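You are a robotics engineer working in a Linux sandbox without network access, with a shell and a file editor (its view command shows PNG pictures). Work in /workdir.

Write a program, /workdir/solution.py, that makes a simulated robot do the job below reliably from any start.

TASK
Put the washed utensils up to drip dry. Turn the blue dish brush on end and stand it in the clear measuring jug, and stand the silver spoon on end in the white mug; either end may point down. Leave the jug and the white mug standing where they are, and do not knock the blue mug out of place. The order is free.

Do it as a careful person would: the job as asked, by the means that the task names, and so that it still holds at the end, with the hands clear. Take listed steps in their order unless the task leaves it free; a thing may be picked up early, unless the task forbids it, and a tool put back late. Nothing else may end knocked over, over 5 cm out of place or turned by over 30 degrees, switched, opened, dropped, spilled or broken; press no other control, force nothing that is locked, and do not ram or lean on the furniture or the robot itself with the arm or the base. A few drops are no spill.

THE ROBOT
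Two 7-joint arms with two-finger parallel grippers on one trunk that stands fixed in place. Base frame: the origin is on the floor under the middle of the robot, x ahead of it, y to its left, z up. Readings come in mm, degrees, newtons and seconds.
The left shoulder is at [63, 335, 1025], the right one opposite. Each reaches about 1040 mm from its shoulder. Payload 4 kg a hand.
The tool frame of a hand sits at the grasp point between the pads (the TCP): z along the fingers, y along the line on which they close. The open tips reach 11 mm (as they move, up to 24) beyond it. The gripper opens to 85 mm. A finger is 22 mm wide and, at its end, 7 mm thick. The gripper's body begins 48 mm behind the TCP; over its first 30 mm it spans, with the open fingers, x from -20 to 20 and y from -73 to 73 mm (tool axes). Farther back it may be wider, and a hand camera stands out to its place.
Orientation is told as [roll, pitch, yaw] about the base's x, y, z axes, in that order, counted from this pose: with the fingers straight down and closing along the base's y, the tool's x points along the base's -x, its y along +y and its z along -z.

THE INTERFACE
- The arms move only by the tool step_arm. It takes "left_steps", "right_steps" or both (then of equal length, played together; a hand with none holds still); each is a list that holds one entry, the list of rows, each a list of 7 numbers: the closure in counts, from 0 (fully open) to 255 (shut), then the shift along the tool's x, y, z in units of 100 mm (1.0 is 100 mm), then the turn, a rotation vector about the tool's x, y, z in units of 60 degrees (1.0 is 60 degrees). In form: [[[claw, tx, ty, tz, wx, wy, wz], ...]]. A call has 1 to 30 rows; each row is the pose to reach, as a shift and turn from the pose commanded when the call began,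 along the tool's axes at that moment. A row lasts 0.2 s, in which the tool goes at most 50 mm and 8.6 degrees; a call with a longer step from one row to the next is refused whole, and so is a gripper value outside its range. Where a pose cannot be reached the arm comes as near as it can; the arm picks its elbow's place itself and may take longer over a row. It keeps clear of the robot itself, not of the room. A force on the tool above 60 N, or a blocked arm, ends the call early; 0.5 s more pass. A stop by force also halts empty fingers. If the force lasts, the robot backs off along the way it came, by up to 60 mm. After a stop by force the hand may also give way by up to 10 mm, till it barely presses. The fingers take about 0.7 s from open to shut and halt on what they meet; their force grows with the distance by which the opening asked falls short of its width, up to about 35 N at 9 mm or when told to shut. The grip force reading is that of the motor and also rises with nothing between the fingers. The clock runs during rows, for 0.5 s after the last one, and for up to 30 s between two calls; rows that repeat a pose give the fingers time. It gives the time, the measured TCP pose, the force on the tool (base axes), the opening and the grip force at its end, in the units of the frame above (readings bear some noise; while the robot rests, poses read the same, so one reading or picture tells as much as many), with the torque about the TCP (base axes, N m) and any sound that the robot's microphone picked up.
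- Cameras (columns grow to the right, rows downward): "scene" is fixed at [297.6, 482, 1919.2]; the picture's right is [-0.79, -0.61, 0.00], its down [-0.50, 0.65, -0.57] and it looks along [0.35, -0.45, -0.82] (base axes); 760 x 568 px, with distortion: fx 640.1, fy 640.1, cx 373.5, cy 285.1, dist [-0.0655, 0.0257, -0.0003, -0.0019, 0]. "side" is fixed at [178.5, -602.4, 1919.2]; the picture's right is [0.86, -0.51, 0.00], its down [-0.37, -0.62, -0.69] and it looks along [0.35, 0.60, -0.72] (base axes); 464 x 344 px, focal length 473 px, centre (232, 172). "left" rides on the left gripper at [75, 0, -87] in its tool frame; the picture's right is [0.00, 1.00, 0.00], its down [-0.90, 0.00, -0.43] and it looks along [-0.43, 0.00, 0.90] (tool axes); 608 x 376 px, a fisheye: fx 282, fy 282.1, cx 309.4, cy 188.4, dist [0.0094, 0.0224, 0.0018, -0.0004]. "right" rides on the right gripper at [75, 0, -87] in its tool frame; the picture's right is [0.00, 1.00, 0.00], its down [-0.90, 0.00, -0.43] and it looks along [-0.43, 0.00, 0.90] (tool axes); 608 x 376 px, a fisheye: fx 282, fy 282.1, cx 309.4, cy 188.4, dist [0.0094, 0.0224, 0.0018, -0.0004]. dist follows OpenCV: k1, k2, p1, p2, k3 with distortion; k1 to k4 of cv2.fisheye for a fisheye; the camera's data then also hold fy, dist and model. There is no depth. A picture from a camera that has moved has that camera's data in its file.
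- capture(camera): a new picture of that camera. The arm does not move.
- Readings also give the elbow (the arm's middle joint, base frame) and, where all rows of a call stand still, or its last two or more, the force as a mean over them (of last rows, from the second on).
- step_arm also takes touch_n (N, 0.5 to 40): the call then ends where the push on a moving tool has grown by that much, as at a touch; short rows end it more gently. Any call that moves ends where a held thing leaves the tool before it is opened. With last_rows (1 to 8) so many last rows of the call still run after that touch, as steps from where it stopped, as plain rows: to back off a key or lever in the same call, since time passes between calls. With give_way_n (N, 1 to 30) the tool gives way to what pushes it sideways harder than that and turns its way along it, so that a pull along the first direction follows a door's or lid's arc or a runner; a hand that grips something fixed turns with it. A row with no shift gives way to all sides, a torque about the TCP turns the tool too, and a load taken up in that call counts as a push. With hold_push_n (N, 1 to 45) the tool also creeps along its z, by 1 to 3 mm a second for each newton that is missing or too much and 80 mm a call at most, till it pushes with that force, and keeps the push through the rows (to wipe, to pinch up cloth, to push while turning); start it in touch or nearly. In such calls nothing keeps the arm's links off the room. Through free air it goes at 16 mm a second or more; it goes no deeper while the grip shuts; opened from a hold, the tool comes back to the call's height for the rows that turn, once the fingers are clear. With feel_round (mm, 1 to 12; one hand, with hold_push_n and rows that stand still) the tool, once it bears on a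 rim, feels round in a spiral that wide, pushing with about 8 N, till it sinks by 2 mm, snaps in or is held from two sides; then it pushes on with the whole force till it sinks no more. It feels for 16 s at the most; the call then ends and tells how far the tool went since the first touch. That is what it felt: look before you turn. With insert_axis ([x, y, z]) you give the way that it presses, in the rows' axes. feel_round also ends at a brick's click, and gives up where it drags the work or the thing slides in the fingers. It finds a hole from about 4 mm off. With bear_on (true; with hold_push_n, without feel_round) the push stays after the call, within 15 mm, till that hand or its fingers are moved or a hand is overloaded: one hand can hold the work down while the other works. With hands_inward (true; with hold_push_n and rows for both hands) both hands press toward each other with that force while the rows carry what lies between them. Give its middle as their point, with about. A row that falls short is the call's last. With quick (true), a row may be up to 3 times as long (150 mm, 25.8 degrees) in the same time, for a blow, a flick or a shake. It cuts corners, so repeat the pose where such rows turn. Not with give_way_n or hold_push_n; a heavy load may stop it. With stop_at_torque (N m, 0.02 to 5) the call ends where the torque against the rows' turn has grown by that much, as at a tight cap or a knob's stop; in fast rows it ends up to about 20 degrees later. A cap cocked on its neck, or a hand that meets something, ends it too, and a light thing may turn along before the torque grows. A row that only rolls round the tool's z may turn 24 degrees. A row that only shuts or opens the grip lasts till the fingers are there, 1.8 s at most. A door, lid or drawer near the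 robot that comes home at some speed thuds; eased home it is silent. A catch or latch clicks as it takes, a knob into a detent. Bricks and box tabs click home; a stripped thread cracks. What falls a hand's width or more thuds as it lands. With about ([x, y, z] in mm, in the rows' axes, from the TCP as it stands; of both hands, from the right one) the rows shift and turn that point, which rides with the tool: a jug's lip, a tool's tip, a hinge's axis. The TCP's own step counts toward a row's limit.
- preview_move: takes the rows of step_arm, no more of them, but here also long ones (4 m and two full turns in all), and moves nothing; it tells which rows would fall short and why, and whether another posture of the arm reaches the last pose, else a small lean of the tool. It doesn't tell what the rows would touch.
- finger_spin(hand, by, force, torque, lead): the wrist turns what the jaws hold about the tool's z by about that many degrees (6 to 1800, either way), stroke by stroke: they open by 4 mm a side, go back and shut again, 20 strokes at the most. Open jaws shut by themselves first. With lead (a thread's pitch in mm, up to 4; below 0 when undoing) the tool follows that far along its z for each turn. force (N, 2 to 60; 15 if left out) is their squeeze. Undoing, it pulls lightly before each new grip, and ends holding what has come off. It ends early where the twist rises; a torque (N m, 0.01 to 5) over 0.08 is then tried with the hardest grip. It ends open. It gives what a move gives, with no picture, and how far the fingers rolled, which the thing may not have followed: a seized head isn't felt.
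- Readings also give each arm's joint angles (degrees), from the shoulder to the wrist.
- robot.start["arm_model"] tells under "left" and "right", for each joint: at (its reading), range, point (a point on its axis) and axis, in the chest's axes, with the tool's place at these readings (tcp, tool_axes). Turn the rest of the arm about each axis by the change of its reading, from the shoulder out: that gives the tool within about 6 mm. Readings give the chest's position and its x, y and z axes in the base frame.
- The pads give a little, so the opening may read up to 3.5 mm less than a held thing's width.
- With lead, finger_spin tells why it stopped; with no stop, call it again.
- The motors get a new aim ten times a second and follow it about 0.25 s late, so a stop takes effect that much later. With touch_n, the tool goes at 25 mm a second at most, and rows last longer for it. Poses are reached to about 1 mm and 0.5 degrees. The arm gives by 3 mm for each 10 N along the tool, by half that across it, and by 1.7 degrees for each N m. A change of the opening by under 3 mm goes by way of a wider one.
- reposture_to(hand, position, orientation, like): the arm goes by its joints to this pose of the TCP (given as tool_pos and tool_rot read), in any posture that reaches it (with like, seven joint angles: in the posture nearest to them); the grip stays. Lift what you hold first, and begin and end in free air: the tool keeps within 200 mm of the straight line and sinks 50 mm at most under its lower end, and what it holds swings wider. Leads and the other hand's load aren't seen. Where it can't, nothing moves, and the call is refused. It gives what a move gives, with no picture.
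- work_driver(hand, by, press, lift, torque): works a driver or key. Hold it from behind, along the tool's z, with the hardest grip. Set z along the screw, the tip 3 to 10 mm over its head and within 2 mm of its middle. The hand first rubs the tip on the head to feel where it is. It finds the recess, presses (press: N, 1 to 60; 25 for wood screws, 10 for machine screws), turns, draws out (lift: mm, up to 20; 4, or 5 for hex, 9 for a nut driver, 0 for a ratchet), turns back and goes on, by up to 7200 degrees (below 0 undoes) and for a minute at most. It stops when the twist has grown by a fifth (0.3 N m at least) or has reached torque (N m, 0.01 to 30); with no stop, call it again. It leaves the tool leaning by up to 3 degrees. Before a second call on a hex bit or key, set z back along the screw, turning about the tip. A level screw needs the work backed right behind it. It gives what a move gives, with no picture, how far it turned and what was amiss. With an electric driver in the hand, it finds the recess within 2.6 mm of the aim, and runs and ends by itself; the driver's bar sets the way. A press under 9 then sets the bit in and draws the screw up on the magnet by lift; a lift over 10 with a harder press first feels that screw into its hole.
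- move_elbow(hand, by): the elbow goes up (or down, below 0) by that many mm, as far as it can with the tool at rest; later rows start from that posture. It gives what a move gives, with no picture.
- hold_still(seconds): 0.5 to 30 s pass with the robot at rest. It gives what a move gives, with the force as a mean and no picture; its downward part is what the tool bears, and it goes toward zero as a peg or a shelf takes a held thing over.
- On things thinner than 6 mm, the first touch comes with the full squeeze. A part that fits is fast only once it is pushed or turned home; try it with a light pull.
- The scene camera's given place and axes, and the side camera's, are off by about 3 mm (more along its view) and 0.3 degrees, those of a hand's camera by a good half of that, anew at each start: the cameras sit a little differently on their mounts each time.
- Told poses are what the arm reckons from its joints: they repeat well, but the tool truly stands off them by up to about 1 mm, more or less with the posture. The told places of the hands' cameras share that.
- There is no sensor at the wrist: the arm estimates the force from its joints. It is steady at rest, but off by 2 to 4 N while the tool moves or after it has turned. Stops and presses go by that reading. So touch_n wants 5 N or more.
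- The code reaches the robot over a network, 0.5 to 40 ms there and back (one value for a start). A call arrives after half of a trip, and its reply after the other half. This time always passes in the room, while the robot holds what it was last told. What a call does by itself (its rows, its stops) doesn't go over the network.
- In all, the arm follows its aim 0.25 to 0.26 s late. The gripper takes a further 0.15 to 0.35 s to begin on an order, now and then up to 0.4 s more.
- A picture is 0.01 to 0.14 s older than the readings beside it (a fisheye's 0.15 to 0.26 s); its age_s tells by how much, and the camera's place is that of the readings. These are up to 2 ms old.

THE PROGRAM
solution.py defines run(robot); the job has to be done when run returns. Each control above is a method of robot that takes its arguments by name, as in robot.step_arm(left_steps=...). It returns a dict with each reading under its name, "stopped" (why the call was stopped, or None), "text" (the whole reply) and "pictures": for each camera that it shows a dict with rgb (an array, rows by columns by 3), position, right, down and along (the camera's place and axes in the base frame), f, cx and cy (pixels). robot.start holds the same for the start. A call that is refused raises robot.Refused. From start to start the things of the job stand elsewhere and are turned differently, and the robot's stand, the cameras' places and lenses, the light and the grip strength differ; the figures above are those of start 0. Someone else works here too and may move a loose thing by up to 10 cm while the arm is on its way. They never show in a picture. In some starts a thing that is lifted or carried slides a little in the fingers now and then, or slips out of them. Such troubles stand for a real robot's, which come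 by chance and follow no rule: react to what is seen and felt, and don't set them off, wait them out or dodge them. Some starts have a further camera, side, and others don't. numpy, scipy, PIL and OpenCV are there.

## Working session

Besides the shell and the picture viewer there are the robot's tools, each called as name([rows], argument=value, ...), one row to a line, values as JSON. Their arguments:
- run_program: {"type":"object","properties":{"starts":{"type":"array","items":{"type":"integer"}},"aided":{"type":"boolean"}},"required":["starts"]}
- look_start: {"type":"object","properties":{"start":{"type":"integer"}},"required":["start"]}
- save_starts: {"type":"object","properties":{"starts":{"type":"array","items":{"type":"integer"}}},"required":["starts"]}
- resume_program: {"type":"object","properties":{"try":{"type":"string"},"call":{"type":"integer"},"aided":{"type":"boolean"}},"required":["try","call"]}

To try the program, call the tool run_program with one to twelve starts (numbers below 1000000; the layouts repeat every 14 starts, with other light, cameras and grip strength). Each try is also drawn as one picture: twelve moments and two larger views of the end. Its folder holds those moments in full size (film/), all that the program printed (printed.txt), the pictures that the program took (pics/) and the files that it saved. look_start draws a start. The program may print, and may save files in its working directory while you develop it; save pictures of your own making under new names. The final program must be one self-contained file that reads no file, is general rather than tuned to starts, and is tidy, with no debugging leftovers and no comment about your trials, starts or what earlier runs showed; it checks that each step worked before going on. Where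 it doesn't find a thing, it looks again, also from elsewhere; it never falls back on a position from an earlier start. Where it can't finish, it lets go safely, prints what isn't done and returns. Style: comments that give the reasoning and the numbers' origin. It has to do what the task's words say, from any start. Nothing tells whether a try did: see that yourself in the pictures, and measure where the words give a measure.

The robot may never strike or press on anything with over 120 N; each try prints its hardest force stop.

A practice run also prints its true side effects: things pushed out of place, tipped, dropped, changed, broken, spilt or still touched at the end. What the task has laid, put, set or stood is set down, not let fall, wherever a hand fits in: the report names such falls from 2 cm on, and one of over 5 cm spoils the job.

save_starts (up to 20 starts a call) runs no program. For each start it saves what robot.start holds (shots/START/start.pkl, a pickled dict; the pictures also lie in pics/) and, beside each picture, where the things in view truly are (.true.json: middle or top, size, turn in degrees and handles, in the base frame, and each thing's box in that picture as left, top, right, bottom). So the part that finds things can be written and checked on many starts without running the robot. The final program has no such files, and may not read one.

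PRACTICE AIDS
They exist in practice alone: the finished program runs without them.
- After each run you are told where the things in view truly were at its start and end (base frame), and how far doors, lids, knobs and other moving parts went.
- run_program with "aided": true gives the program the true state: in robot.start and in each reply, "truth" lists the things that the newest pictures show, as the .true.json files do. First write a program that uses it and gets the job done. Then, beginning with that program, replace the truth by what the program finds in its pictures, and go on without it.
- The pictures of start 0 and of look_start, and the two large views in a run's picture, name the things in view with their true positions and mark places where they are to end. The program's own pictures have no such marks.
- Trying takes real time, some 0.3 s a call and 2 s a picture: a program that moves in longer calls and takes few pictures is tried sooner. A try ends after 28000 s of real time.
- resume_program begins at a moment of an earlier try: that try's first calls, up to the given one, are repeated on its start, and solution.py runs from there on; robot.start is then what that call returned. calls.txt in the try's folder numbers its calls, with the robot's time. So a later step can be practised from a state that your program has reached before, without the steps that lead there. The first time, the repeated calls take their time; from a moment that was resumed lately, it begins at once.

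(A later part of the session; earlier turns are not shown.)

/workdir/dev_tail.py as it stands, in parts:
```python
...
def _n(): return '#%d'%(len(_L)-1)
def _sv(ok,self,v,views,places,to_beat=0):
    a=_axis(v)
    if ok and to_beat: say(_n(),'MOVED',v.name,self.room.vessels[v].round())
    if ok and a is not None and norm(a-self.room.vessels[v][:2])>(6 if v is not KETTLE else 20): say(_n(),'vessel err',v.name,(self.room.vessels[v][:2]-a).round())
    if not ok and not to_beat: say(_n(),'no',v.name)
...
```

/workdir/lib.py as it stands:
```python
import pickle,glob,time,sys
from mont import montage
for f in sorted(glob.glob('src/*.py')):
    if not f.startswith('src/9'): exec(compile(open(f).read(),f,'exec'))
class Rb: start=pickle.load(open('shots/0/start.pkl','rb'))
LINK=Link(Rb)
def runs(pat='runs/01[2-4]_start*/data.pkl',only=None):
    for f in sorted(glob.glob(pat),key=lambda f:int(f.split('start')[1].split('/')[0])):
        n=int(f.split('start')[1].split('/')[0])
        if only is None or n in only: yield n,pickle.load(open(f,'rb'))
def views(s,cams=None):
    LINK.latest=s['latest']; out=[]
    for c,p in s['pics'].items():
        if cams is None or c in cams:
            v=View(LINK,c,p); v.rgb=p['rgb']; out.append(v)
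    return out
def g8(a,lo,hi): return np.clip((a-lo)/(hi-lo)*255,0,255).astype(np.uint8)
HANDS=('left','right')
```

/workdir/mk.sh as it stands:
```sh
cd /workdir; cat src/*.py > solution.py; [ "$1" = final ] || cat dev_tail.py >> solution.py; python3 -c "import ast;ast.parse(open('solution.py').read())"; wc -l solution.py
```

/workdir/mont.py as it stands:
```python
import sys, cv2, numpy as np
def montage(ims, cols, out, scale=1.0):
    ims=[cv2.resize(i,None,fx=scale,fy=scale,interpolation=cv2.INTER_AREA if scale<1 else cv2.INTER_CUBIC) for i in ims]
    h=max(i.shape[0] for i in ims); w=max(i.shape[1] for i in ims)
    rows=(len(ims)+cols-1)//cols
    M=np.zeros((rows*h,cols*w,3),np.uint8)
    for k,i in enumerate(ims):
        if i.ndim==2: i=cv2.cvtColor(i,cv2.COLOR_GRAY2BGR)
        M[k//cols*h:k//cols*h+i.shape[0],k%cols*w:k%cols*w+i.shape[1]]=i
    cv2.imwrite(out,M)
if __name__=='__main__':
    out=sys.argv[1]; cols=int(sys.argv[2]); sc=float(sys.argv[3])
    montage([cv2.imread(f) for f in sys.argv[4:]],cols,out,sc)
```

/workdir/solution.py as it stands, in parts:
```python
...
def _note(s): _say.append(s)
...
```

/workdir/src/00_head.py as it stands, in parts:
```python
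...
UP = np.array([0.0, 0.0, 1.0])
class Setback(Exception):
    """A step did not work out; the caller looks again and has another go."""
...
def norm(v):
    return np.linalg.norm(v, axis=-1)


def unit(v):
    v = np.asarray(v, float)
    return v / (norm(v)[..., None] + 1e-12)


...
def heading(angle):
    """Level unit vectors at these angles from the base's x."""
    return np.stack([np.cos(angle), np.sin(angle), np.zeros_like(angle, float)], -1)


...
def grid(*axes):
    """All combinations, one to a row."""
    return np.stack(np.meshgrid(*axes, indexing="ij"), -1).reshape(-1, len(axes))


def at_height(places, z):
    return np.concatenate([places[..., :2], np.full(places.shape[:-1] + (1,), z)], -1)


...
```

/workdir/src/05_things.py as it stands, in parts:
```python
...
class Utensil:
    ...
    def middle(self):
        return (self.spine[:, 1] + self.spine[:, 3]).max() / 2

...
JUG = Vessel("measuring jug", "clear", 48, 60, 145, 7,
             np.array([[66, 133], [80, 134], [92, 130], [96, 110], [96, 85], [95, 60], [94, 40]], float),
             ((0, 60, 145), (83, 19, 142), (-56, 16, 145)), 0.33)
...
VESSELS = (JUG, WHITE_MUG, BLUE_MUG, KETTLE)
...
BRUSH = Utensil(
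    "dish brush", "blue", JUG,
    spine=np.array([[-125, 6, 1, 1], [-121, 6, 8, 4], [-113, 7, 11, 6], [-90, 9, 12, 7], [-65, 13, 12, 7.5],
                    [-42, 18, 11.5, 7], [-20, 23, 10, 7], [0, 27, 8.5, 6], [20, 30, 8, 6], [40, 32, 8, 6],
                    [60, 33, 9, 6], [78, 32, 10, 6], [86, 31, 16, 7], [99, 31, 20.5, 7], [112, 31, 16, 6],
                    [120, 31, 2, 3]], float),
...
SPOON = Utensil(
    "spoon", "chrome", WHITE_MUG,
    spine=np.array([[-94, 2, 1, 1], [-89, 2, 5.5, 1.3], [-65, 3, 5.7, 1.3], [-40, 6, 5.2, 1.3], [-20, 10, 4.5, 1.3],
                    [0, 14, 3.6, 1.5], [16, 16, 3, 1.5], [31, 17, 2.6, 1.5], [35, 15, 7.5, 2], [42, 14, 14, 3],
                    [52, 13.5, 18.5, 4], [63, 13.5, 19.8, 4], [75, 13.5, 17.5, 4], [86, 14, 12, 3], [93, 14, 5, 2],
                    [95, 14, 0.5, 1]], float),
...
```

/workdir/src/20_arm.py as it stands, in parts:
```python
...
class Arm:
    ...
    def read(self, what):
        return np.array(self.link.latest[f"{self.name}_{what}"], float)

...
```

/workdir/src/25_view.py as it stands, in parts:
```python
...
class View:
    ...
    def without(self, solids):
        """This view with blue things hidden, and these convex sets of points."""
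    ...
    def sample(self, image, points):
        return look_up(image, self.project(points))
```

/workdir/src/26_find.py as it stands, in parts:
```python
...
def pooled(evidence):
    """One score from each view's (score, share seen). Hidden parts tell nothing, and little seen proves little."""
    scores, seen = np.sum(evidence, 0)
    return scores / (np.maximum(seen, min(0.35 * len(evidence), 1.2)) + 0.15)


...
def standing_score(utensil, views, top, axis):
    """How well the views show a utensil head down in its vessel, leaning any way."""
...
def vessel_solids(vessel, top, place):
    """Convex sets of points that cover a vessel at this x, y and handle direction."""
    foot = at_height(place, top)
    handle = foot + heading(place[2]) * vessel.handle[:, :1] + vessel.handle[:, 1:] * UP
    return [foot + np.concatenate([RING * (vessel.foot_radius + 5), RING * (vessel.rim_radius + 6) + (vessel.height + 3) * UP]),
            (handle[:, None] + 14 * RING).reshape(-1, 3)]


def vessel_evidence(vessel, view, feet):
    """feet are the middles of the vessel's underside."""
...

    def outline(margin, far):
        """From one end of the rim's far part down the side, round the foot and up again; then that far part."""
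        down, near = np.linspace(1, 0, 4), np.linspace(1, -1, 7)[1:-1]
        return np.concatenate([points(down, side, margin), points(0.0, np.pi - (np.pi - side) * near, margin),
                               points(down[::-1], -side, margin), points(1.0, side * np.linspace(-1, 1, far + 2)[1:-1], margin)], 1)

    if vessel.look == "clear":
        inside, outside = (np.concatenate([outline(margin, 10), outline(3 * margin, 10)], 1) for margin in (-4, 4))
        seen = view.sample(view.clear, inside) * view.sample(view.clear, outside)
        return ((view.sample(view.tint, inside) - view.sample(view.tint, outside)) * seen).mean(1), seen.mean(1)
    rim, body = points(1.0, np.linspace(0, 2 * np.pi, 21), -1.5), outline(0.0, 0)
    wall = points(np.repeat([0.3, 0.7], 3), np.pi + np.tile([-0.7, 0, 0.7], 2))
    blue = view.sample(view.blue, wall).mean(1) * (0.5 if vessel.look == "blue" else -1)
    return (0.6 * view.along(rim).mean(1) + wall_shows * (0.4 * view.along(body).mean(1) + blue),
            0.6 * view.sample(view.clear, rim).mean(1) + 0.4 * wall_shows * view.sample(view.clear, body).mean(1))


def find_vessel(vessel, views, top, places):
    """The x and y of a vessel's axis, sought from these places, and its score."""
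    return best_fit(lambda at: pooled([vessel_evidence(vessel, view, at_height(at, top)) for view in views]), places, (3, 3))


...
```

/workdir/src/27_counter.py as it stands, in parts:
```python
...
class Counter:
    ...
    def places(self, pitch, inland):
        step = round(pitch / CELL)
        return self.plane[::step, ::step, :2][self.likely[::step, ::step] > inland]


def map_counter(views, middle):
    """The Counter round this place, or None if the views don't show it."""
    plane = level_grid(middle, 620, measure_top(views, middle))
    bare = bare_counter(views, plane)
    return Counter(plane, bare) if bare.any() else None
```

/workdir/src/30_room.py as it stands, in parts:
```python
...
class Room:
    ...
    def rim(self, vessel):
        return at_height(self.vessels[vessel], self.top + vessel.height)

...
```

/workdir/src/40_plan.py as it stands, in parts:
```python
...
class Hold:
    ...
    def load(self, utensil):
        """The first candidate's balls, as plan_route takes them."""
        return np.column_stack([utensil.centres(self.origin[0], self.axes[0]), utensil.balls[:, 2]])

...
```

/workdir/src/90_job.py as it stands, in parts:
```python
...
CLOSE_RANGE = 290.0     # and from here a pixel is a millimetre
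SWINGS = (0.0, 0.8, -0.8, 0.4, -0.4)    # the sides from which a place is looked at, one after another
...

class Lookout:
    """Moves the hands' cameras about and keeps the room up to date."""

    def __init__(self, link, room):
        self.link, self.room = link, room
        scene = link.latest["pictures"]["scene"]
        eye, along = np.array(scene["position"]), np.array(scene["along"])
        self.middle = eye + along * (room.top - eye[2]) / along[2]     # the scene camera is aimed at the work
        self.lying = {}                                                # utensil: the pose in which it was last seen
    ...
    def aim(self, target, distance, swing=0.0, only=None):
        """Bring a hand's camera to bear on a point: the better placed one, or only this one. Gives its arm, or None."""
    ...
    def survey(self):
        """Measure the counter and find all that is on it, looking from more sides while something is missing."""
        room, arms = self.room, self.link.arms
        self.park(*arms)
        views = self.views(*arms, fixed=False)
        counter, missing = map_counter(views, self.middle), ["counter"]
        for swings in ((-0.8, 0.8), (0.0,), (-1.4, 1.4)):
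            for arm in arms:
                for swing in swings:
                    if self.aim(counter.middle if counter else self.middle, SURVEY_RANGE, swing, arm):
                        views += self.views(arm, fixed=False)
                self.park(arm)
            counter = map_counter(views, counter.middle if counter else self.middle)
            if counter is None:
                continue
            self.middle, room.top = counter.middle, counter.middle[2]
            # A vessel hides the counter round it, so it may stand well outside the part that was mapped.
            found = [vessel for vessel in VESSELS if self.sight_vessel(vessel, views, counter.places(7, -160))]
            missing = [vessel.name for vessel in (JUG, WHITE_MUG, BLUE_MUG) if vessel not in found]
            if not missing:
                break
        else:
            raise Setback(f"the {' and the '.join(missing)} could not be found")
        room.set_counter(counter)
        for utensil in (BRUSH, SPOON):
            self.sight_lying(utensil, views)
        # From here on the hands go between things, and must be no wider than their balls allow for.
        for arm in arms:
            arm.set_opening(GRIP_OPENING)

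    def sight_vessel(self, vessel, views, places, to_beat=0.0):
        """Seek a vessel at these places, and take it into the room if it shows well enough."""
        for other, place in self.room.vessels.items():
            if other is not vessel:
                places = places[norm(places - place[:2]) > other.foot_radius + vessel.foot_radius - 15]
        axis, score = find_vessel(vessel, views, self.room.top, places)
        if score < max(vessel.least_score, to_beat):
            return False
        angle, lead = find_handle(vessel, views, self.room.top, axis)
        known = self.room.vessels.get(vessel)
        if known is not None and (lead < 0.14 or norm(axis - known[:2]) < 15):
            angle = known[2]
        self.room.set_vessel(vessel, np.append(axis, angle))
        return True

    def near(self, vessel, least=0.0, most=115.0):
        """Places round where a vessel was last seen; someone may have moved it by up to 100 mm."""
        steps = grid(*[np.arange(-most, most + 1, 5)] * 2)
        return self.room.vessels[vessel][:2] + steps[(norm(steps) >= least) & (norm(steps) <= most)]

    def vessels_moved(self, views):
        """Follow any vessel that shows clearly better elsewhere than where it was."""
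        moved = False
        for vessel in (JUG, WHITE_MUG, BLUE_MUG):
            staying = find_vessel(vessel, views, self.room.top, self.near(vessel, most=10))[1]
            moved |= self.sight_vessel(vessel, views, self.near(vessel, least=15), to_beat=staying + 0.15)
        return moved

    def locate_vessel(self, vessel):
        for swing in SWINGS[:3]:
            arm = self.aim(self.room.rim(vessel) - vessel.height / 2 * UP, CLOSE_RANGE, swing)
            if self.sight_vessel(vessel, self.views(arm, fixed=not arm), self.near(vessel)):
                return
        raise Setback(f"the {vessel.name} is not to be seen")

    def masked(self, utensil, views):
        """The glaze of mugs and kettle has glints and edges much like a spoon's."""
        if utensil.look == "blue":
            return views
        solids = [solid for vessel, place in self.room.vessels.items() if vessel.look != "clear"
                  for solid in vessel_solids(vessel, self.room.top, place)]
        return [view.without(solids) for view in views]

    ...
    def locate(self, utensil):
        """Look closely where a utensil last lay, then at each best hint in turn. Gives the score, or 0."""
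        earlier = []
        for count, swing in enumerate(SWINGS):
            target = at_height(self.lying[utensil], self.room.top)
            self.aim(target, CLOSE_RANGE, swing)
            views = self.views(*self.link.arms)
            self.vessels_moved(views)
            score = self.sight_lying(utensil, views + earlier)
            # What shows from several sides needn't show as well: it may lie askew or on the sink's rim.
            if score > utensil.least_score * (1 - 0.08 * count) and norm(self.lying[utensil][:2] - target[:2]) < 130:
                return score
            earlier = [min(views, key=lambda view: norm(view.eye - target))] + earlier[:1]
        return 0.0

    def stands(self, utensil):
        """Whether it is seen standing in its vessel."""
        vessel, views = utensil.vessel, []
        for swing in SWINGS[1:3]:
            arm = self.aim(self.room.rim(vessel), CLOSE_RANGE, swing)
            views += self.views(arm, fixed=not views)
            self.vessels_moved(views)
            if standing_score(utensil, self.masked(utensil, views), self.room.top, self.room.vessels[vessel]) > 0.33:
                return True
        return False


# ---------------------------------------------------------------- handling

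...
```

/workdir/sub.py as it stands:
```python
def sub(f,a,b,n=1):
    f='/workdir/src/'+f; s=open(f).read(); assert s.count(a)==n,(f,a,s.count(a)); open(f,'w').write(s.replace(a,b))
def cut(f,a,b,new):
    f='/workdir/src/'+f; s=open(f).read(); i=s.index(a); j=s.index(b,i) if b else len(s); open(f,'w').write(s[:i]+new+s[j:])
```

View /workdir/v/a.png

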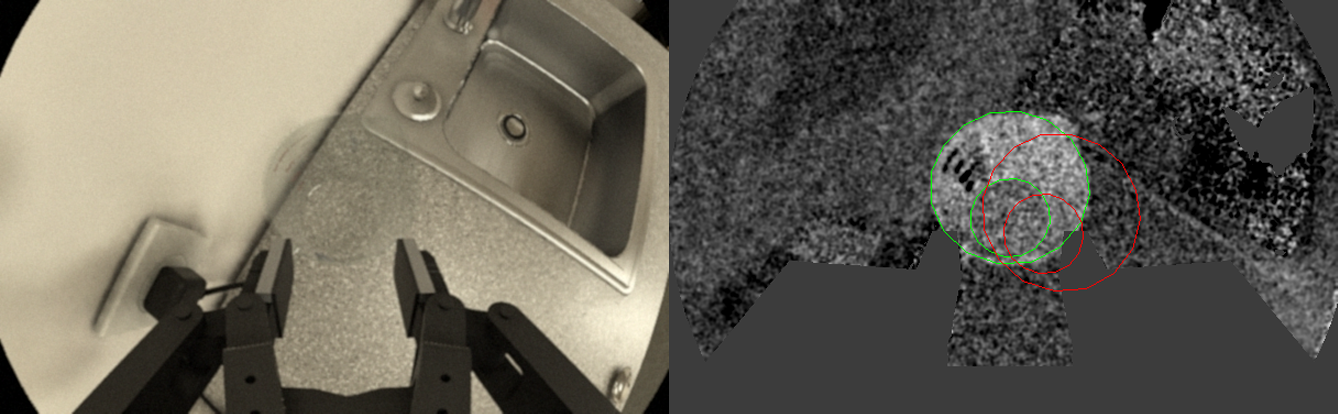

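```bash
cd /workdir; cat > e28.py <<'E'
from lib import *
R=[]
for n,d in runs('runs/02[0-9]_start*/data.pkl',only=eval(sys.argv[1])):
    for i,s in enumerate(d):
        if s['tag'] not in('locate_vessel','line_up','stands','take','lower') or JUG.name not in s['vessels']: continue
        t=s['truth'][JUG.name]; ax=(np.array(t['centre'])-15*heading(np.radians(t['yaw'])))[:2]; V=views(s)
        if s['tag']=='locate_vessel' and np.arccos(unit(np.append(ax,980)-V[0].eye)@V[0].axes[2])>.12: continue
        st=grid(*[np.arange(-115,116,5.)]*2); st=st[norm(st)<=115]
        p,sc=find_vessel(JUG,V,s['top'],ax+st); far=st[norm(st)>30]+ax
        other=pooled([vessel_evidence(JUG,v,at_height(far,s['top'])) for v in V]).max()
        R.append((s['tag'],n,i,norm(p-ax),sc,other))
pickle.dump(R,open(sys.argv[2],'wb'))
E
cat > e28.sh <<'E'
export OMP_NUM_THREADS=1; (python3 e28.py "range(47)" v/r1.pkl > v/o1 2>&1 & python3 e28.py "range(47,9999)" v/r2.pkl > v/o2 2>&1; wait); cat v/o1 v/o2
python3 -c "
import pickle,numpy as np
R=pickle.load(open('v/r1.pkl','rb'))+pickle.load(open('v/r2.pkl','rb'))
for tag in('locate_vessel','take','line_up','lower','stands'):
    A=np.array([r[1:] for r in R if r[0]==tag]); w=A[np.argsort(A[:,3]-A[:,4])[:2]]
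    print(tag,len(A),'err',np.percentile(A[:,2],[50,90,100]).round(1),'score',np.percentile(A[:,3],[0,10,50]).round(2),'other',np.percentile(A[:,4],[50,100]).round(2),w.round(2).tolist())"
E
sh e28.sh; cat > ed.py <<'E'
from sub import *
cut('26_find.py','''        inside, outside = (np.concatenate([outline(margin, 10)''','    rim, body =','''        # Seen from above, most of the outline's points crowd together, so each counts by the length that it stands for.
        rays = unit(outline(0.0, 14) - view.eye)
        lengths = norm(np.roll(rays, 1, 1) - np.roll(rays, -1, 1))
        inside, outside = (np.array([outline(margin, 14), outline(3 * margin, 14)]) for margin in (-4, 4))
        seen = view.sample(view.clear, inside) * view.sample(view.clear, outside) * lengths / lengths.mean(1, keepdims=True)
        return ((view.sample(view.tint, inside) - view.sample(view.tint, outside)) * seen).mean((0, 2)), seen.mean((0, 2))
''')
E
python3 ed.py; sh e28.sh
```

```text
/workdir/e28.py:7: RuntimeWarning: invalid value encountered in arccos
  if s['tag']=='locate_vessel' and np.arccos(unit(np.append(ax,980)-V[0].eye)@V[0].axes[2])>.12: continue
/workdir/e28.py:7: RuntimeWarning: invalid value encountered in arccos
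  if s['tag']=='locate_vessel' and np.arccos(unit(np.append(ax,980)-V[0].eye)@V[0].axes[2])>.12: continue
locate_vessel 42 err [ 2.9  5.5 44.4] score [0.34 0.37 0.42] other [0.19 0.34] [[51.0, 5.0, 44.36, 0.37, 0.34], [55.0, 11.0, 0.53, 0.42, 0.29]]
take 47 err [ 3.9  6.2 10.7] score [0.32 0.39 0.48] other [0.18 0.25] [[55.0, 19.0, 1.58, 0.34, 0.16], [51.0, 16.0, 10.69, 0.32, 0.12]]
line_up 30 err [3.4 5.7 6.5] score [0.31 0.36 0.43] other [0.16 0.26] [[51.0, 17.0, 5.36, 0.31, 0.14], [54.0, 8.0, 2.9, 0.35, 0.17]]
lower 26 err [ 4.2  7.8 11.8] score [0.23 0.38 0.44] other [0.16 0.27] [[51.0, 9.0, 11.83, 0.23, 0.09], [46.0, 32.0, 2.11, 0.43, 0.24]]
stands 32 err [2.8 5.1 8.7] score [0.31 0.34 0.41] other [0.13 0.23] [[51.0, 20.0, 4.18, 0.32, 0.14], [51.0, 10.0, 2.83, 0.31, 0.12]]
/workdir/e28.py:7: RuntimeWarning: invalid value encountered in arccos
  if s['tag']=='locate_vessel' and np.arccos(unit(np.append(ax,980)-V[0].eye)@V[0].axes[2])>.12: continue
/workdir/e28.py:7: RuntimeWarning: invalid value encountered in arccos
  if s['tag']=='locate_vessel' and np.arccos(unit(np.append(ax,980)-V[0].eye)@V[0].axes[2])>.12: continue
locate_vessel 42 err [2.6 5.3 8.6] score [0.38 0.41 0.43] other [0.17 0.21] [[51.0, 5.0, 5.41, 0.38, 0.18], [49.0, 5.0, 3.22, 0.38, 0.18]]
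take 47 err [ 3.8  6.4 10.8] score [0.36 0.4  0.49] other [0.2  0.29] [[46.0, 14.0, 5.05, 0.43, 0.24], [55.0, 13.0, 3.81, 0.39, 0.2]]
line_up 30 err [3.7 6.1 7.2] score [0.35 0.39 0.45] other [0.18 0.3 ] [[46.0, 31.0, 6.06, 0.41, 0.26], [54.0, 8.0, 4.23, 0.35, 0.19]]
lower 26 err [ 2.9  7.4 11.7] score [0.24 0.4  0.46] other [0.17 0.31] [[51.0, 9.0, 11.7, 0.24, 0.13], [46.0, 32.0, 1.51, 0.44, 0.26]]
stands 32 err [2.5 5.4 8.4] score [0.35 0.36 0.41] other [0.14 0.25] [[51.0, 20.0, 8.43, 0.35, 0.15], [51.0, 19.0, 7.88, 0.37, 0.16]]
```

```bash
cd /workdir; cat > e29.py <<'E'
from lib import *
for n,d in runs('runs/0[12][0-9]_start*/data.pkl',only=eval(sys.argv[1])):
    if n==53 or len(d)<5: continue
    V=[v for s in d[:5] if s['tag'] in('park','survey') for v in views(s)]
    if len(V)<4: continue
    T=d[0]['truth']; mid=np.mean([T[k]['centre'] for k in('dish brush','blue mug','measuring jug')],0)
    C=map_counter(V,mid); P=C.places(7,-160); out='%d top%.0f'%(n,C.middle[2]); found={}
    for ve in VESSELS:
        Q=P
        for o,p in found.items(): Q=Q[norm(Q-p)>o.foot_radius+ve.foot_radius-15]
        p,sc=find_vessel(ve,V,C.middle[2],Q); found[ve]=p; sc2=find_vessel(ve,V,C.middle[2],Q[norm(Q-p)>90])[1]
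        out+=' | %s %.2f %.2f'%(ve.name[:1],sc,sc2)
    print(out,flush=True)
E
export OMP_NUM_THREADS=1; (python3 e29.py "range(42)" > v/o1 2>&1 & python3 e29.py "range(42,9999)" > v/o2 2>&1; wait); cat v/o1 v/o2
```

```text
1 top912 | m 0.58 0.22 | w 0.74 0.36 | b 1.20 0.37 | k 0.62 0.36
1 top912 | m 0.56 0.18 | w 0.69 0.22 | b 1.22 0.35 | k 0.61 0.32
5 top908 | m 0.51 0.14 | w 0.76 0.22 | b 1.25 0.40 | k 0.65 0.35
14 top915 | m 0.45 0.25 | w 0.72 0.29 | b 1.11 0.38 | k 0.61 0.30
16 top912 | m 0.47 0.19 | w 0.72 0.26 | b 1.32 0.37 | k 0.62 0.36
17 top910 | m 0.55 0.25 | w 0.73 0.30 | b 1.14 0.32 | k 0.64 0.35
18 top915 | m 0.51 0.22 | w 0.75 0.33 | b 1.21 0.38 | k 0.63 0.36
20 top908 | m 0.44 0.19 | w 0.78 0.32 | b 1.16 0.41 | k 0.68 0.34
21 top912 | m 0.50 0.23 | w 0.76 0.22 | b 1.12 0.34 | k 0.59 0.26
22 top912 | m 0.46 0.21 | w 0.76 0.25 | b 1.17 0.38 | k 0.63 0.30
23 top918 | m 0.51 0.19 | w 0.75 0.26 | b 1.35 0.26 | k 0.62 0.19
24 top912 | m 0.61 0.20 | w 0.77 0.27 | b 1.16 0.35 | k 0.65 0.33
25 top912 | m 0.50 0.19 | w 0.77 0.31 | b 1.22 0.43 | k 0.64 0.34
26 top915 | m 0.55 0.21 | w 0.71 0.24 | b 1.21 0.38 | k 0.62 0.32
27 top912 | m 0.53 0.22 | w 0.78 0.27 | b 1.20 0.38 | k 0.64 0.34
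27 top910 | m 0.50 0.24 | w 0.77 0.32 | b 1.20 0.41 | k 0.68 0.34
29 top918 | m 0.50 0.17 | w 0.74 0.39 | b 1.23 0.39 | k 0.61 0.37
33 top912 | m 0.50 0.15 | w 0.77 0.21 | b 1.25 0.41 | k 0.64 0.37
41 top912 | m 0.55 0.18 | w 0.74 0.24 | b 1.15 0.37 | k 0.64 0.30
42 top910 | m 0.54 0.17 | w 0.74 0.26 | b 1.08 0.30 | k 0.64 0.27
43 top912 | m 0.53 0.22 | w 0.75 0.21 | b 1.27 0.37 | k 0.62 0.33
44 top910 | m 0.44 0.23 | w 0.71 0.24 | b 1.28 0.38 | k 0.65 0.31
45 top915 | m 0.53 0.23 | w 0.70 0.22 | b 1.09 0.39 | k 0.61 0.35
46 top910 | m 0.51 0.17 | w 0.73 0.22 | b 1.22 0.34 | k 0.67 0.29
47 top908 | m 0.47 0.22 | w 0.77 0.21 | b 1.22 0.37 | k 0.66 0.32
48 top910 | m 0.45 0.21 | w 0.76 0.22 | b 1.12 0.36 | k 0.66 0.32
49 top910 | m 0.44 0.21 | w 0.79 0.22 | b 1.19 0.37 | k 0.69 0.32
50 top912 | m 0.55 0.22 | w 0.73 0.25 | b 1.17 0.35 | k 0.65 0.29
51 top918 | m 0.58 0.22 | w 0.78 0.31 | b 1.19 0.31 | k 0.63 0.28
52 top912 | m 0.61 0.19 | w 0.72 0.26 | b 1.14 0.38 | k 0.63 0.32
54 top912 | m 0.56 0.18 | w 0.71 0.24 | b 1.22 0.38 | k 0.63 0.28
55 top912 | m 0.53 0.20 | w 0.74 0.25 | b 1.17 0.35 | k 0.63 0.29
```

```bash
cd /workdir; cat > ed.py <<'E'
from sub import *
sub('90_job.py','''    def sight_vessel(self, vessel, views, places, to_beat=0.0):
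        """Seek a vessel at these places, and take it into the room if it shows well enough."""''','''    def sight_vessel(self, vessel, views, places, least):
        """Seek a vessel at these places, and take it into the room if it scores this much."""''')
sub('90_job.py','if score < max(vessel.least_score, to_beat):','if score < least:')
sub('90_job.py','''self.near(vessel, least=15), to_beat=staying + 0.15)''','''self.near(vessel, least=15), max(vessel.least_score, staying + 0.15))''')
sub('90_job.py','''        for swings in ((-0.8, 0.8), (0.0,), (-1.4, 1.4)):''','''        for count, swings in enumerate(((-0.8, 0.8), (0.0,), (-1.4, 1.4))):''')
sub('90_job.py','''            found = [vessel for vessel in VESSELS if self.sight_vessel(vessel, views, counter.places(7, -160))]''','''            places = counter.places(7, -160)
            found = [vessel for vessel in VESSELS if self.sight_vessel(vessel, views, places, enough(vessel, count))]''')
cut('90_job.py','''        for swing in SWINGS[:3]:''','''        raise Setback(f"the {vessel.name} is not to be seen")''','''        views = []
        for count, swing in enumerate(SWINGS):
            arm = self.aim(self.room.rim(vessel) - vessel.height / 2 * UP, CLOSE_RANGE, swing)
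            views += self.views(arm, fixed=not arm)
            if self.sight_vessel(vessel, views, self.near(vessel), enough(vessel, count)):
                return
''')
sub('90_job.py','''            # What shows from several sides needn't show as well: it may lie askew or on the sink's rim.
            if score > utensil.least_score * (1 - 0.08 * count) and''','''            if score > enough(utensil, count) and''')
sub('90_job.py','''class Lookout:''','''def enough(thing, further_looks):
    """The score that proves a thing; what shows from several sides needn't show as well."""
    return thing.least_score * (1 - 0.08 * further_looks)


class Lookout:''')
E
python3 ed.py
python3 - <<'E'
s=open('/workdir/dev_tail.py').read()
s=s.replace("def _sv(ok,self,v,views,places,to_beat=0):\n","def _sv(ok,self,v,views,places,least):\n    to_beat=sys._getframe(2).f_code.co_name=='vessels_moved'\n")
open('/workdir/dev_tail.py','w').write(s)
E
cat > e30.py <<'E'
from lib import *
VS={v.name:v for v in VESSELS}
for n,d in runs('runs/02[01]_start*/data.pkl',only=eval(sys.argv[1])):
    out=str(n)
    for u in (SPOON,BRUSH):
      idx=[i for i,s in enumerate(d[:-1]) if s['tag']=='locate_vessel' and d[i+1]['tag']=='locate' and s['truth'][u.name]['centre'][2]<940 and unit(np.append(s['vessels'][u.vessel.name][:2],960)-list(s['pics'].values())[0]['position'])@list(s['pics'].values())[0]['along']>.98][:2]
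      for i in idx:
        s=d[i]; V=views(s)+views(d[i+1],('scene','side'))
        W=V if u is BRUSH else [v.without([x for ve in VESSELS[1:] for x in vessel_solids(ve,910,s['vessels'][ve.name])]) for v in V]
        out+=' %s%.2f'%(u.name[0],standing_score(u,W,910,d[i+1]['vessels'][u.vessel.name]))
    print(out,flush=True)
E
export OMP_NUM_THREADS=1; (python3 e30.py "range(48)" > v/o1 2>&1 & python3 e30.py "range(48,9999)" > v/o2 2>&1; wait); cat v/o1 v/o2; sh mk.sh
```

```text
42 s0.17 d0.14 d0.12
43 s0.32 d0.04
44 s0.42 s0.40 d0.00 d0.03
45 s0.34 d0.00
46 s0.11 d0.00 d0.00
47 s0.29 d0.03 d0.00
48 s0.20 d0.00 d0.00
49 s0.20 d0.00
50 s0.22 d0.03 d0.02
51 s0.08 s0.13 d0.00
52 s0.33 d0.00
53
54 s0.26 s0.22 d0.00
55 s0.13 d0.00 d0.01
1690 solution.py
```

```bash
cd /workdir; cat > ed.py <<'E'
from sub import *
cut('90_job.py','''        for swing in SWINGS[1:3]:''','# ---------------------------------------------------------------- handling','''        for swing in SWINGS[1:3]:
            arm = self.aim(self.room.rim(vessel), CLOSE_RANGE, swing)
            views += self.views(arm, fixed=not views)
        self.vessels_moved(views)
        return standing_score(utensil, self.masked(utensil, views), self.room.top, self.room.vessels[vessel]) > 0.33


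''')
E
python3 ed.py; sh mk.sh; cat >> solution.py <<'E'
_pu2=put_up; _neg=set()
def put_up(lo,u,f):
    if u is SPOON and u not in _neg: _neg.add(u); _note('NEG'); lo.stands(u)
    return _pu2(lo,u,f)
E
```

```text
1688 solution.py
```

run_program(starts=[53,56,57,58,59,60,65], aided=true)

```text
start 53: the program ran to its end; ended at 350 s after 189 calls; force stops 0; side effects: none; picture: runs/022_start53/film.png
truly, at the start (base frame, mm): dish brush middle [680.0, -28.0, 930.0], turned -90.0 degrees; measuring jug middle [793.0, -76.0, 982.0], turned 96.0 degrees; spoon middle [609.0, -129.0, 919.0], turned -83.0 degrees; mug middle [537.0, 153.0, 957.0], turned -72.0 degrees; mug middle [614.0, 313.0, 957.0], turned 130.0 degrees
truly, at the end (base frame, mm): dish brush middle [832.0, -88.0, 1033.0], turned -174.0 degrees; measuring jug middle [794.0, -76.0, 982.0], turned 96.0 degrees; spoon middle [554.0, 184.0, 993.0], turned -151.0 degrees; mug middle [537.0, 153.0, 957.0], turned -72.0 degrees; mug middle [614.0, 313.0, 957.0], turned 130.0 degrees
truly, parts that move: kettle lid turns from 0 (shut) to 82 (open) degrees: -0 at the start, -0 to -0 on the way, -0 at the end; kettle switch turns from 0 (shut) to 14 (open) degrees: 0 at the start, 0 to 0 on the way, 0 at the end; top sink unit drawer slides from 0 (shut) to 475 (open) mm: 0 at the start, 0 to 0 on the way, 0 at the end; tap spout turns from 0 (shut) to 60 (open) degrees: 0 at the start, 0 to 0 on the way, 0 at the end; second sink unit drawer slides from 0 (shut) to 475 (open) mm: 0 at the start, 0 to 0 on the way, 0 at the end
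   #4d 0.55e3 #4s 0.51e2 top910 #6d 0.73e3 WAY 3.1l x-53 t22 s-1 #7d 0.72e5 touch-19 top909.8 w23.7 STOP stopped in row 1 (left hand): the held thing left the tool;  t102
Setback: the dish brush slipped out of the fingers
   #9d 0.74e4 WAY 4.1l x-53 t22 s-1 #10d 0.73e6 touch-19 top910.0 w25.2 STOP stopped in row 1 (left hand): the held thing left the tool;  t145
Setback: the dish brush slipped out of the fingers
   #12d 0.74e5 WAY 5.0l x-70 t12 s-1 #13d 0.81e6 touch-20 top910.1 w24.8 #14held4 0.68e3 d10/13 sl0 touch-21 #17std 0.88 t235
   NEG #19sts 0.32 #21s 0.46e2 WAY 4.1l x-26 t30 s1 #22s 0.55e2 touch-20 top910.1 w9.9 #23held1 0.72e1 d7/3 sl0 touch-17 #26sts 0.65 t334
Done: the dish brush is standing in the measuring jug.
Done: the spoon is standing in the white mug.
   #28std 0.88

start 56: the program ran to its end; ended at 433 s after 233 calls; force stops 0; side effects: none; picture: runs/022_start56/film.png
truly, at the start (base frame, mm): dish brush middle [774.0, -145.0, 930.0], turned -151.0 degrees; measuring jug middle [835.0, 17.0, 982.0], turned 180.0 degrees; spoon middle [516.0, -35.0, 919.0], turned -66.0 degrees; mug middle [590.0, 177.0, 957.0], turned -60.0 degrees; mug middle [614.0, 316.0, 957.0], turned -18.0 degrees
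truly, at the end (base frame, mm): dish brush middle [893.0, 19.0, 1024.0], turned -167.0 degrees; measuring jug middle [836.0, 17.0, 982.0], turned 180.0 degrees; spoon middle [602.0, 209.0, 993.0], turned -147.0 degrees; mug middle [590.0, 177.0, 957.0], turned -60.0 degrees; mug middle [614.0, 316.0, 957.0], turned -18.0 degrees
truly, parts that move: kettle lid turns from 0 (shut) to 82 (open) degrees: -0 at the start, -0 to -0 on the way, -0 at the end; kettle switch turns from 0 (shut) to 14 (open) degrees: 0 at the start, 0 to 0 on the way, 0 at the end; top sink unit drawer slides from 0 (shut) to 475 (open) mm: 0 at the start, 0 to 0 on the way, 0 at the end; tap spout turns from 0 (shut) to 60 (open) degrees: 0 at the start, 0 to 0 on the way, 0 at the end; tap lever turns from 0 (shut) to 40 (open) degrees: -0 at the start, -0 to -0 on the way, -0 at the end; second sink unit drawer slides from 0 (shut) to 475 (open) mm: 0 at the start, 0 to 0 on the way, 0 at the end
   #4 vessel err blue mug [5. 7.]
   #5 vessel err measuring jug [7. 2.]
   #4d 0.76e6 #4s 0.50e4 top908 #6d 0.58e5 WAY 10.5r x15 t-15 s-1 RELAY k0 #7d 0.52e2 t92
Setback: the dish brush is no longer where it was
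   #8 vessel err measuring jug [8. 2.]
   #9d 0.48e3 WAY 12.0r x15 t-30 s-1 RELAY k0 #10d 0.47e2 touch-23 top909.4 w18.7 STOP stopped in row 7 (right hand): the held thing left the tool; t141
Setback: the dish brush slipped out of the fingers
   #11 no measuring jug
   #13d 0.55e2 WAY 13.5r x15 t-30 s-1 RELAY k0 #14d 0.58e1 touch-20 top909.5 w18.7 STOP stopped in row 9 (right hand): the held thing left the tool; STOP the arm fell short t192
Setback: the dish brush slipped out of the fingers
   NEG #16sts 0.12 #18s 0.42e3 WAY 2.8l x-26 t12 s1 #19s 0.39e4 touch-21 top909.5 w9.6 #20held1 0.76e3 d4/2 sl-0 touch-20 #23sts 0.61 t284
   #25d 0.47e8r-140 WAY 13.5r x-30 t45 s1 RELAY k0 #26d 0.54e6r-140 touch-20 top909.0 w25.2 free-1 t332
   #28d 0.51e4r-140 WAY 3.1r x-53 t22 s-1 #29d 0.47e4r-140 touch-21 top909.4 w25.2 #30held4 0.55e5 d16/35 sl-0 touch-20 #33std 0.76 t420
Done: the dish brush is standing in the measuring jug.
Done: the spoon is standing in the white mug.
   #35sts 0.60

start 57: the program ran to its end; ended at 264 s after 138 calls; force stops 0; side effects: none; picture: runs/022_start57/film.png
truly, at the start (base frame, mm): dish brush middle [639.0, -120.0, 930.0], turned -90.0 degrees; measuring jug middle [808.0, -64.0, 982.0], turned -28.0 degrees; spoon middle [544.0, -182.0, 919.0], turned 69.0 degrees; mug middle [523.0, 36.0, 957.0], turned -69.0 degrees; mug middle [595.0, 183.0, 957.0], turned 9.0 degrees
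truly, at the end (base frame, mm): dish brush middle [833.0, -49.0, 1035.0], turned -169.0 degrees; measuring jug middle [808.0, -64.0, 982.0], turned -28.0 degrees; spoon middle [543.0, 46.0, 993.0], turned 163.0 degrees; mug middle [523.0, 36.0, 957.0], turned -69.0 degrees; mug middle [595.0, 183.0, 957.0], turned 9.0 degrees
truly, parts that move: kettle lid turns from 0 (shut) to 82 (open) degrees: -0 at the start, -0 to -0 on the way, -0 at the end; kettle switch turns from 0 (shut) to 14 (open) degrees: 0 at the start, 0 to 0 on the way, 0 at the end; top sink unit drawer slides from 0 (shut) to 475 (open) mm: 0 at the start, 0 to 0 on the way, 0 at the end; second sink unit drawer slides from 0 (shut) to 475 (open) mm: 0 at the start, 0 to 0 on the way, 0 at the end; tap spout turns from 0 (shut) to 60 (open) degrees: 0 at the start, 0 to 0 on the way, 0 at the end
   #4d 0.85e4 #4s 0.52e2 top908 #6d 0.70e5 WAY 3.3l x-53 t12 s-1 #7d 0.74e7 touch-23 top910.2 w24.8 #8held4 0.65e3 d6/2 sl0 touch-21 #11std 0.78 t153
   NEG #13sts 0.29 #15s 0.49e3 WAY 3.0r x-26 t12 s1 #16s 0.48e3 touch-21 top911.3 w10.0 #17held1 0.73e2 d2/1 sl-0 touch-15 #20sts 0.53 t248
Done: the dish brush is standing in the measuring jug.
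Done: the spoon is standing in the white mug.
   #22std 0.79

start 58: the program ran to its end; ended at 297 s after 159 calls; force stops 0; side effects: none; picture: runs/022_start58/film.png
truly, at the start (base frame, mm): dish brush middle [648.0, 58.0, 930.0], turned -82.0 degrees; measuring jug middle [859.0, -160.0, 982.0], turned -104.0 degrees; spoon middle [538.0, -262.0, 919.0], turned 88.0 degrees; mug middle [522.0, 68.0, 957.0], turned 54.0 degrees; mug middle [533.0, 224.0, 957.0], turned -90.0 degrees
truly, at the end (base frame, mm): dish brush middle [893.0, -170.0, 1035.0], turned 132.0 degrees; measuring jug middle [859.0, -160.0, 982.0], turned -104.0 degrees; spoon middle [536.0, 47.0, 993.0], turned 162.0 degrees; mug middle [521.0, 68.0, 957.0], turned 54.0 degrees; mug middle [533.0, 224.0, 957.0], turned -90.0 degrees
truly, parts that move: kettle lid turns from 0 (shut) to 82 (open) degrees: -0 at the start, -0 to -0 on the way, -0 at the end; kettle switch turns from 0 (shut) to 14 (open) degrees: 0 at the start, 0 to 0 on the way, 0 at the end; tap spout turns from 0 (shut) to 60 (open) degrees: 0 at the start, 0 to 0 on the way, 0 at the end; top sink unit drawer slides from 0 (shut) to 475 (open) mm: 0 at the start, 0 to 0 on the way, 0 at the end; second sink unit drawer slides from 0 (shut) to 475 (open) mm: 0 at the start, 0 to 0 on the way, 0 at the end
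   #4d 0.88e4 #4s 0.38e3 top912 #6d 0.70e5 WAY 8.0l x15 t15 s1 RELAY k0 #7d 0.72e4 t89
Setback: the dish brush is no longer where it was
   #9d 0.69e5 WAY 7.2l x-70 t2 s-1 #10d 0.65e6 touch-18 top910.3 w24.8 #11held4 0.73e4 d2/1 sl0 touch-19 #14std 0.83 t187
   NEG #16sts 0.34 #18s 0.51e1 WAY 3.1r x-26 t12 s1 #19s 0.48e1 touch-23 top910.3 w10.1 #20held1 0.71e5 d4/3 sl0 touch-14 #23sts 0.57 t283
Done: the dish brush is standing in the measuring jug.
Done: the spoon is standing in the white mug.
   #25std 0.84

start 59: the program ran to its end; ended at 258 s after 138 calls; force stops 0; side effects: none; picture: runs/022_start59/film.png
truly, at the start (base frame, mm): dish brush middle [616.0, -120.0, 930.0], turned -90.0 degrees; measuring jug middle [946.0, -172.0, 982.0], turned -64.0 degrees; spoon middle [541.0, -235.0, 919.0], turned 88.0 degrees; mug middle [519.0, 133.0, 957.0], turned -102.0 degrees; mug middle [561.0, 300.0, 957.0], turned 10.0 degrees
truly, at the end (base frame, mm): dish brush middle [977.0, -150.0, 1035.0], turned -170.0 degrees; measuring jug middle [946.0, -172.0, 982.0], turned -64.0 degrees; spoon middle [549.0, 145.0, 993.0], turned 174.0 degrees; mug middle [519.0, 133.0, 957.0], turned -102.0 degrees; mug middle [561.0, 300.0, 957.0], turned 10.0 degrees
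truly, parts that move: kettle lid turns from 0 (shut) to 82 (open) degrees: -0 at the start, -0 to -0 on the way, -0 at the end; kettle switch turns from 0 (shut) to 14 (open) degrees: 0 at the start, 0 to 0 on the way, 0 at the end; tap spout turns from 0 (shut) to 60 (open) degrees: 0 at the start, 0 to 0 on the way, 0 at the end; top sink unit drawer slides from 0 (shut) to 475 (open) mm: 0 at the start, 0 to 0 on the way, 0 at the end; second sink unit drawer slides from 0 (shut) to 475 (open) mm: 0 at the start, 0 to 0 on the way, 0 at the end
   #4 vessel err measuring jug [7. 0.]
   #4d 0.86e2 #4s 0.32e4 top910 #6d 0.56e3 WAY 3.4r x-53 t12 s-1 #7d 0.43e4 touch-20 top909.9 w24.8 #8held4 0.55e2 d4/3 sl0 touch-17 #11std 0.74 t145
   NEG #13sts 0.11 #15s 0.43e2 WAY 3.1r x-26 t12 s1 #16s 0.33e2 touch-20 top909.9 w10.0 #17held1 0.66e10 d10/26 sl0 touch-11 #20sts 0.56 t243
Done: the dish brush is standing in the measuring jug.
Done: the spoon is standing in the white mug.
   #22std 0.74

start 60: the program ran to its end; ended at 404 s after 211 calls; force stops 0; side effects: none; picture: runs/022_start60/film.png
truly, at the start (base frame, mm): dish brush middle [662.0, -77.0, 930.0], turned -93.0 degrees; measuring jug middle [859.0, -78.0, 982.0], turned 160.0 degrees; spoon middle [548.0, -177.0, 919.0], turned 98.0 degrees; mug middle [552.0, 60.0, 957.0], turned -60.0 degrees; mug middle [612.0, 283.0, 957.0], turned -107.0 degrees
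truly, at the end (base frame, mm): dish brush middle [890.0, -49.0, 1034.0], turned -119.0 degrees; measuring jug middle [859.0, -78.0, 982.0], turned 160.0 degrees; spoon middle [569.0, 70.0, 993.0], turned 159.0 degrees; mug middle [552.0, 60.0, 957.0], turned -60.0 degrees; mug middle [612.0, 283.0, 957.0], turned -107.0 degrees
truly, parts that move: kettle lid turns from 0 (shut) to 82 (open) degrees: -0 at the start, -0 to -0 on the way, -0 at the end; kettle switch turns from 0 (shut) to 14 (open) degrees: 0 at the start, 0 to 0 on the way, 0 at the end; top sink unit drawer slides from 0 (shut) to 475 (open) mm: 0 at the start, 0 to 0 on the way, 0 at the end; second sink unit drawer slides from 0 (shut) to 475 (open) mm: 0 at the start, 0 to 0 on the way, 0 at the end; tap spout turns from 0 (shut) to 60 (open) degrees: 0 at the start, 0 to 0 on the way, 0 at the end
   #4d 0.81e4 #4s 0.55e2 top910 #6d 0.51e5 WAY 7.3r x40 t0 s-1 RELAY k0 #7d 0.43e7 touch-20 top910.2 w15.8 free1 t103
   #9d 0.56e3 WAY 4.2r x-53 t12 s-1 #10d 0.59e6 STOP the arm fell short t136
Setback: the dish brush is no longer where it was
   #12d 0.63e3 WAY 7.8r x40 t-15 s-1 RELAY k0 #13d 0.48e6 touch-21 top910.3 w15.8 free-1 t189
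   #15d 0.57e3 WAY 4.2r x-53 t12 s-1 #16d 0.43e6 touch-20 top909.9 w24.8 #17held4 0.60e6 d6/10 sl0 touch-20 #20std 0.78 t281
   NEG #22sts 0.09 #24s 0.47e5 WAY 3.0r x-26 t12 s1 #25s 0.44e5 touch-20 top910.0 w10.1 #26held1 0.72e2 d3/3 sl-0 touch-16 #29sts 0.56 t389
Done: the dish brush is standing in the measuring jug.
Done: the spoon is standing in the white mug.
   #31std 0.76

start 65: the program ran to its end; ended at 311 s after 166 calls; force stops 0; side effects: none; picture: runs/022_start65/film.png
truly, at the start (base frame, mm): dish brush middle [567.0, 377.0, 930.0], turned 177.0 degrees; measuring jug middle [695.0, 723.0, 982.0], turned 171.0 degrees; spoon middle [635.0, 202.0, 919.0], turned 12.0 degrees; mug middle [456.0, 256.0, 957.0], turned 69.0 degrees; mug middle [308.0, 318.0, 957.0], turned 153.0 degrees; kettle lid middle [355.0, 591.0, 1125.0], turned to -0.0 degrees (shut 0.0, open 82.0); kettle switch middle [407.0, 493.0, 948.0], turned to 0.0 degrees (shut 0.0, open 14.0); kettle middle [383.0, 590.0, 1024.0], turned 0.0 degrees; kettle base middle [352.0, 590.0, 921.0], turned 0.0 degrees
truly, at the end (base frame, mm): dish brush middle [721.0, 748.0, 1038.0], turned -98.0 degrees; measuring jug middle [695.0, 723.0, 982.0], turned 171.0 degrees; spoon middle [469.0, 258.0, 992.0], turned -135.0 degrees; mug middle [456.0, 256.0, 957.0], turned 69.0 degrees; mug middle [308.0, 318.0, 957.0], turned 153.0 degrees; kettle lid middle [355.0, 591.0, 1125.0], turned to -0.0 degrees (shut 0.0, open 82.0); kettle middle [383.0, 590.0, 1024.0], turned 0.0 degrees; kettle switch middle [407.0, 493.0, 948.0], turned to 0.0 degrees (shut 0.0, open 14.0); kettle base middle [352.0, 590.0, 921.0], turned 0.0 degrees
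truly, parts that move: kettle lid turns from 0 (shut) to 82 (open) degrees: -0 at the start, -0 to -0 on the way, -0 at the end; kettle switch turns from 0 (shut) to 14 (open) degrees: 0 at the start, 0 to 0 on the way, 0 at the end; tap spout turns from 0 (shut) to 60 (open) degrees: 0 at the start, 0 to 0 on the way, 0 at the end; top sink unit drawer slides from 0 (shut) to 475 (open) mm: 0 at the start, 0 to 0 on the way, 0 at the end; second sink unit drawer slides from 0 (shut) to 475 (open) mm: 0 at the start, 0 to 0 on the way, 0 at the end; tap lever turns from 0 (shut) to 40 (open) degrees: -0 at the start, -0 to -0 on the way, -0 at the end
   #4 vessel err measuring jug [2. 9.]
   #5 no measuring jug
   #4d 0.78e4 #4s 0.51e2 top905 norouter #7d 0.59e3 WAY 4.1l x-53 t12 s-1 #8d 0.51e3 touch-26 top909.8 w24.8 noaim #9held4 0.69e4 d9/10 sl0 touch-18 #12std 0.74 t141
   NEG #14sts 0.22 #16s 0.39e1 WAY 2.9r x-26 t22 s1 #17s 0.42e3 touch-20 top909.8 w10.4 STOP stopped in row 12 (right hand): the held thing left the tool t196
Setback: the spoon slipped out of the fingers
   #19s 0.38e2 WAY 4.5l x-26 t2 s1 #20s 0.36e3 touch-20 top909.8 w10.4 #21held1 0.70e4 d7/6 sl0 touch-16 #24sts 0.44 t288
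Done: the dish brush is standing in the measuring jug.
Done: the spoon is standing in the white mug.
   #26std 0.74
```

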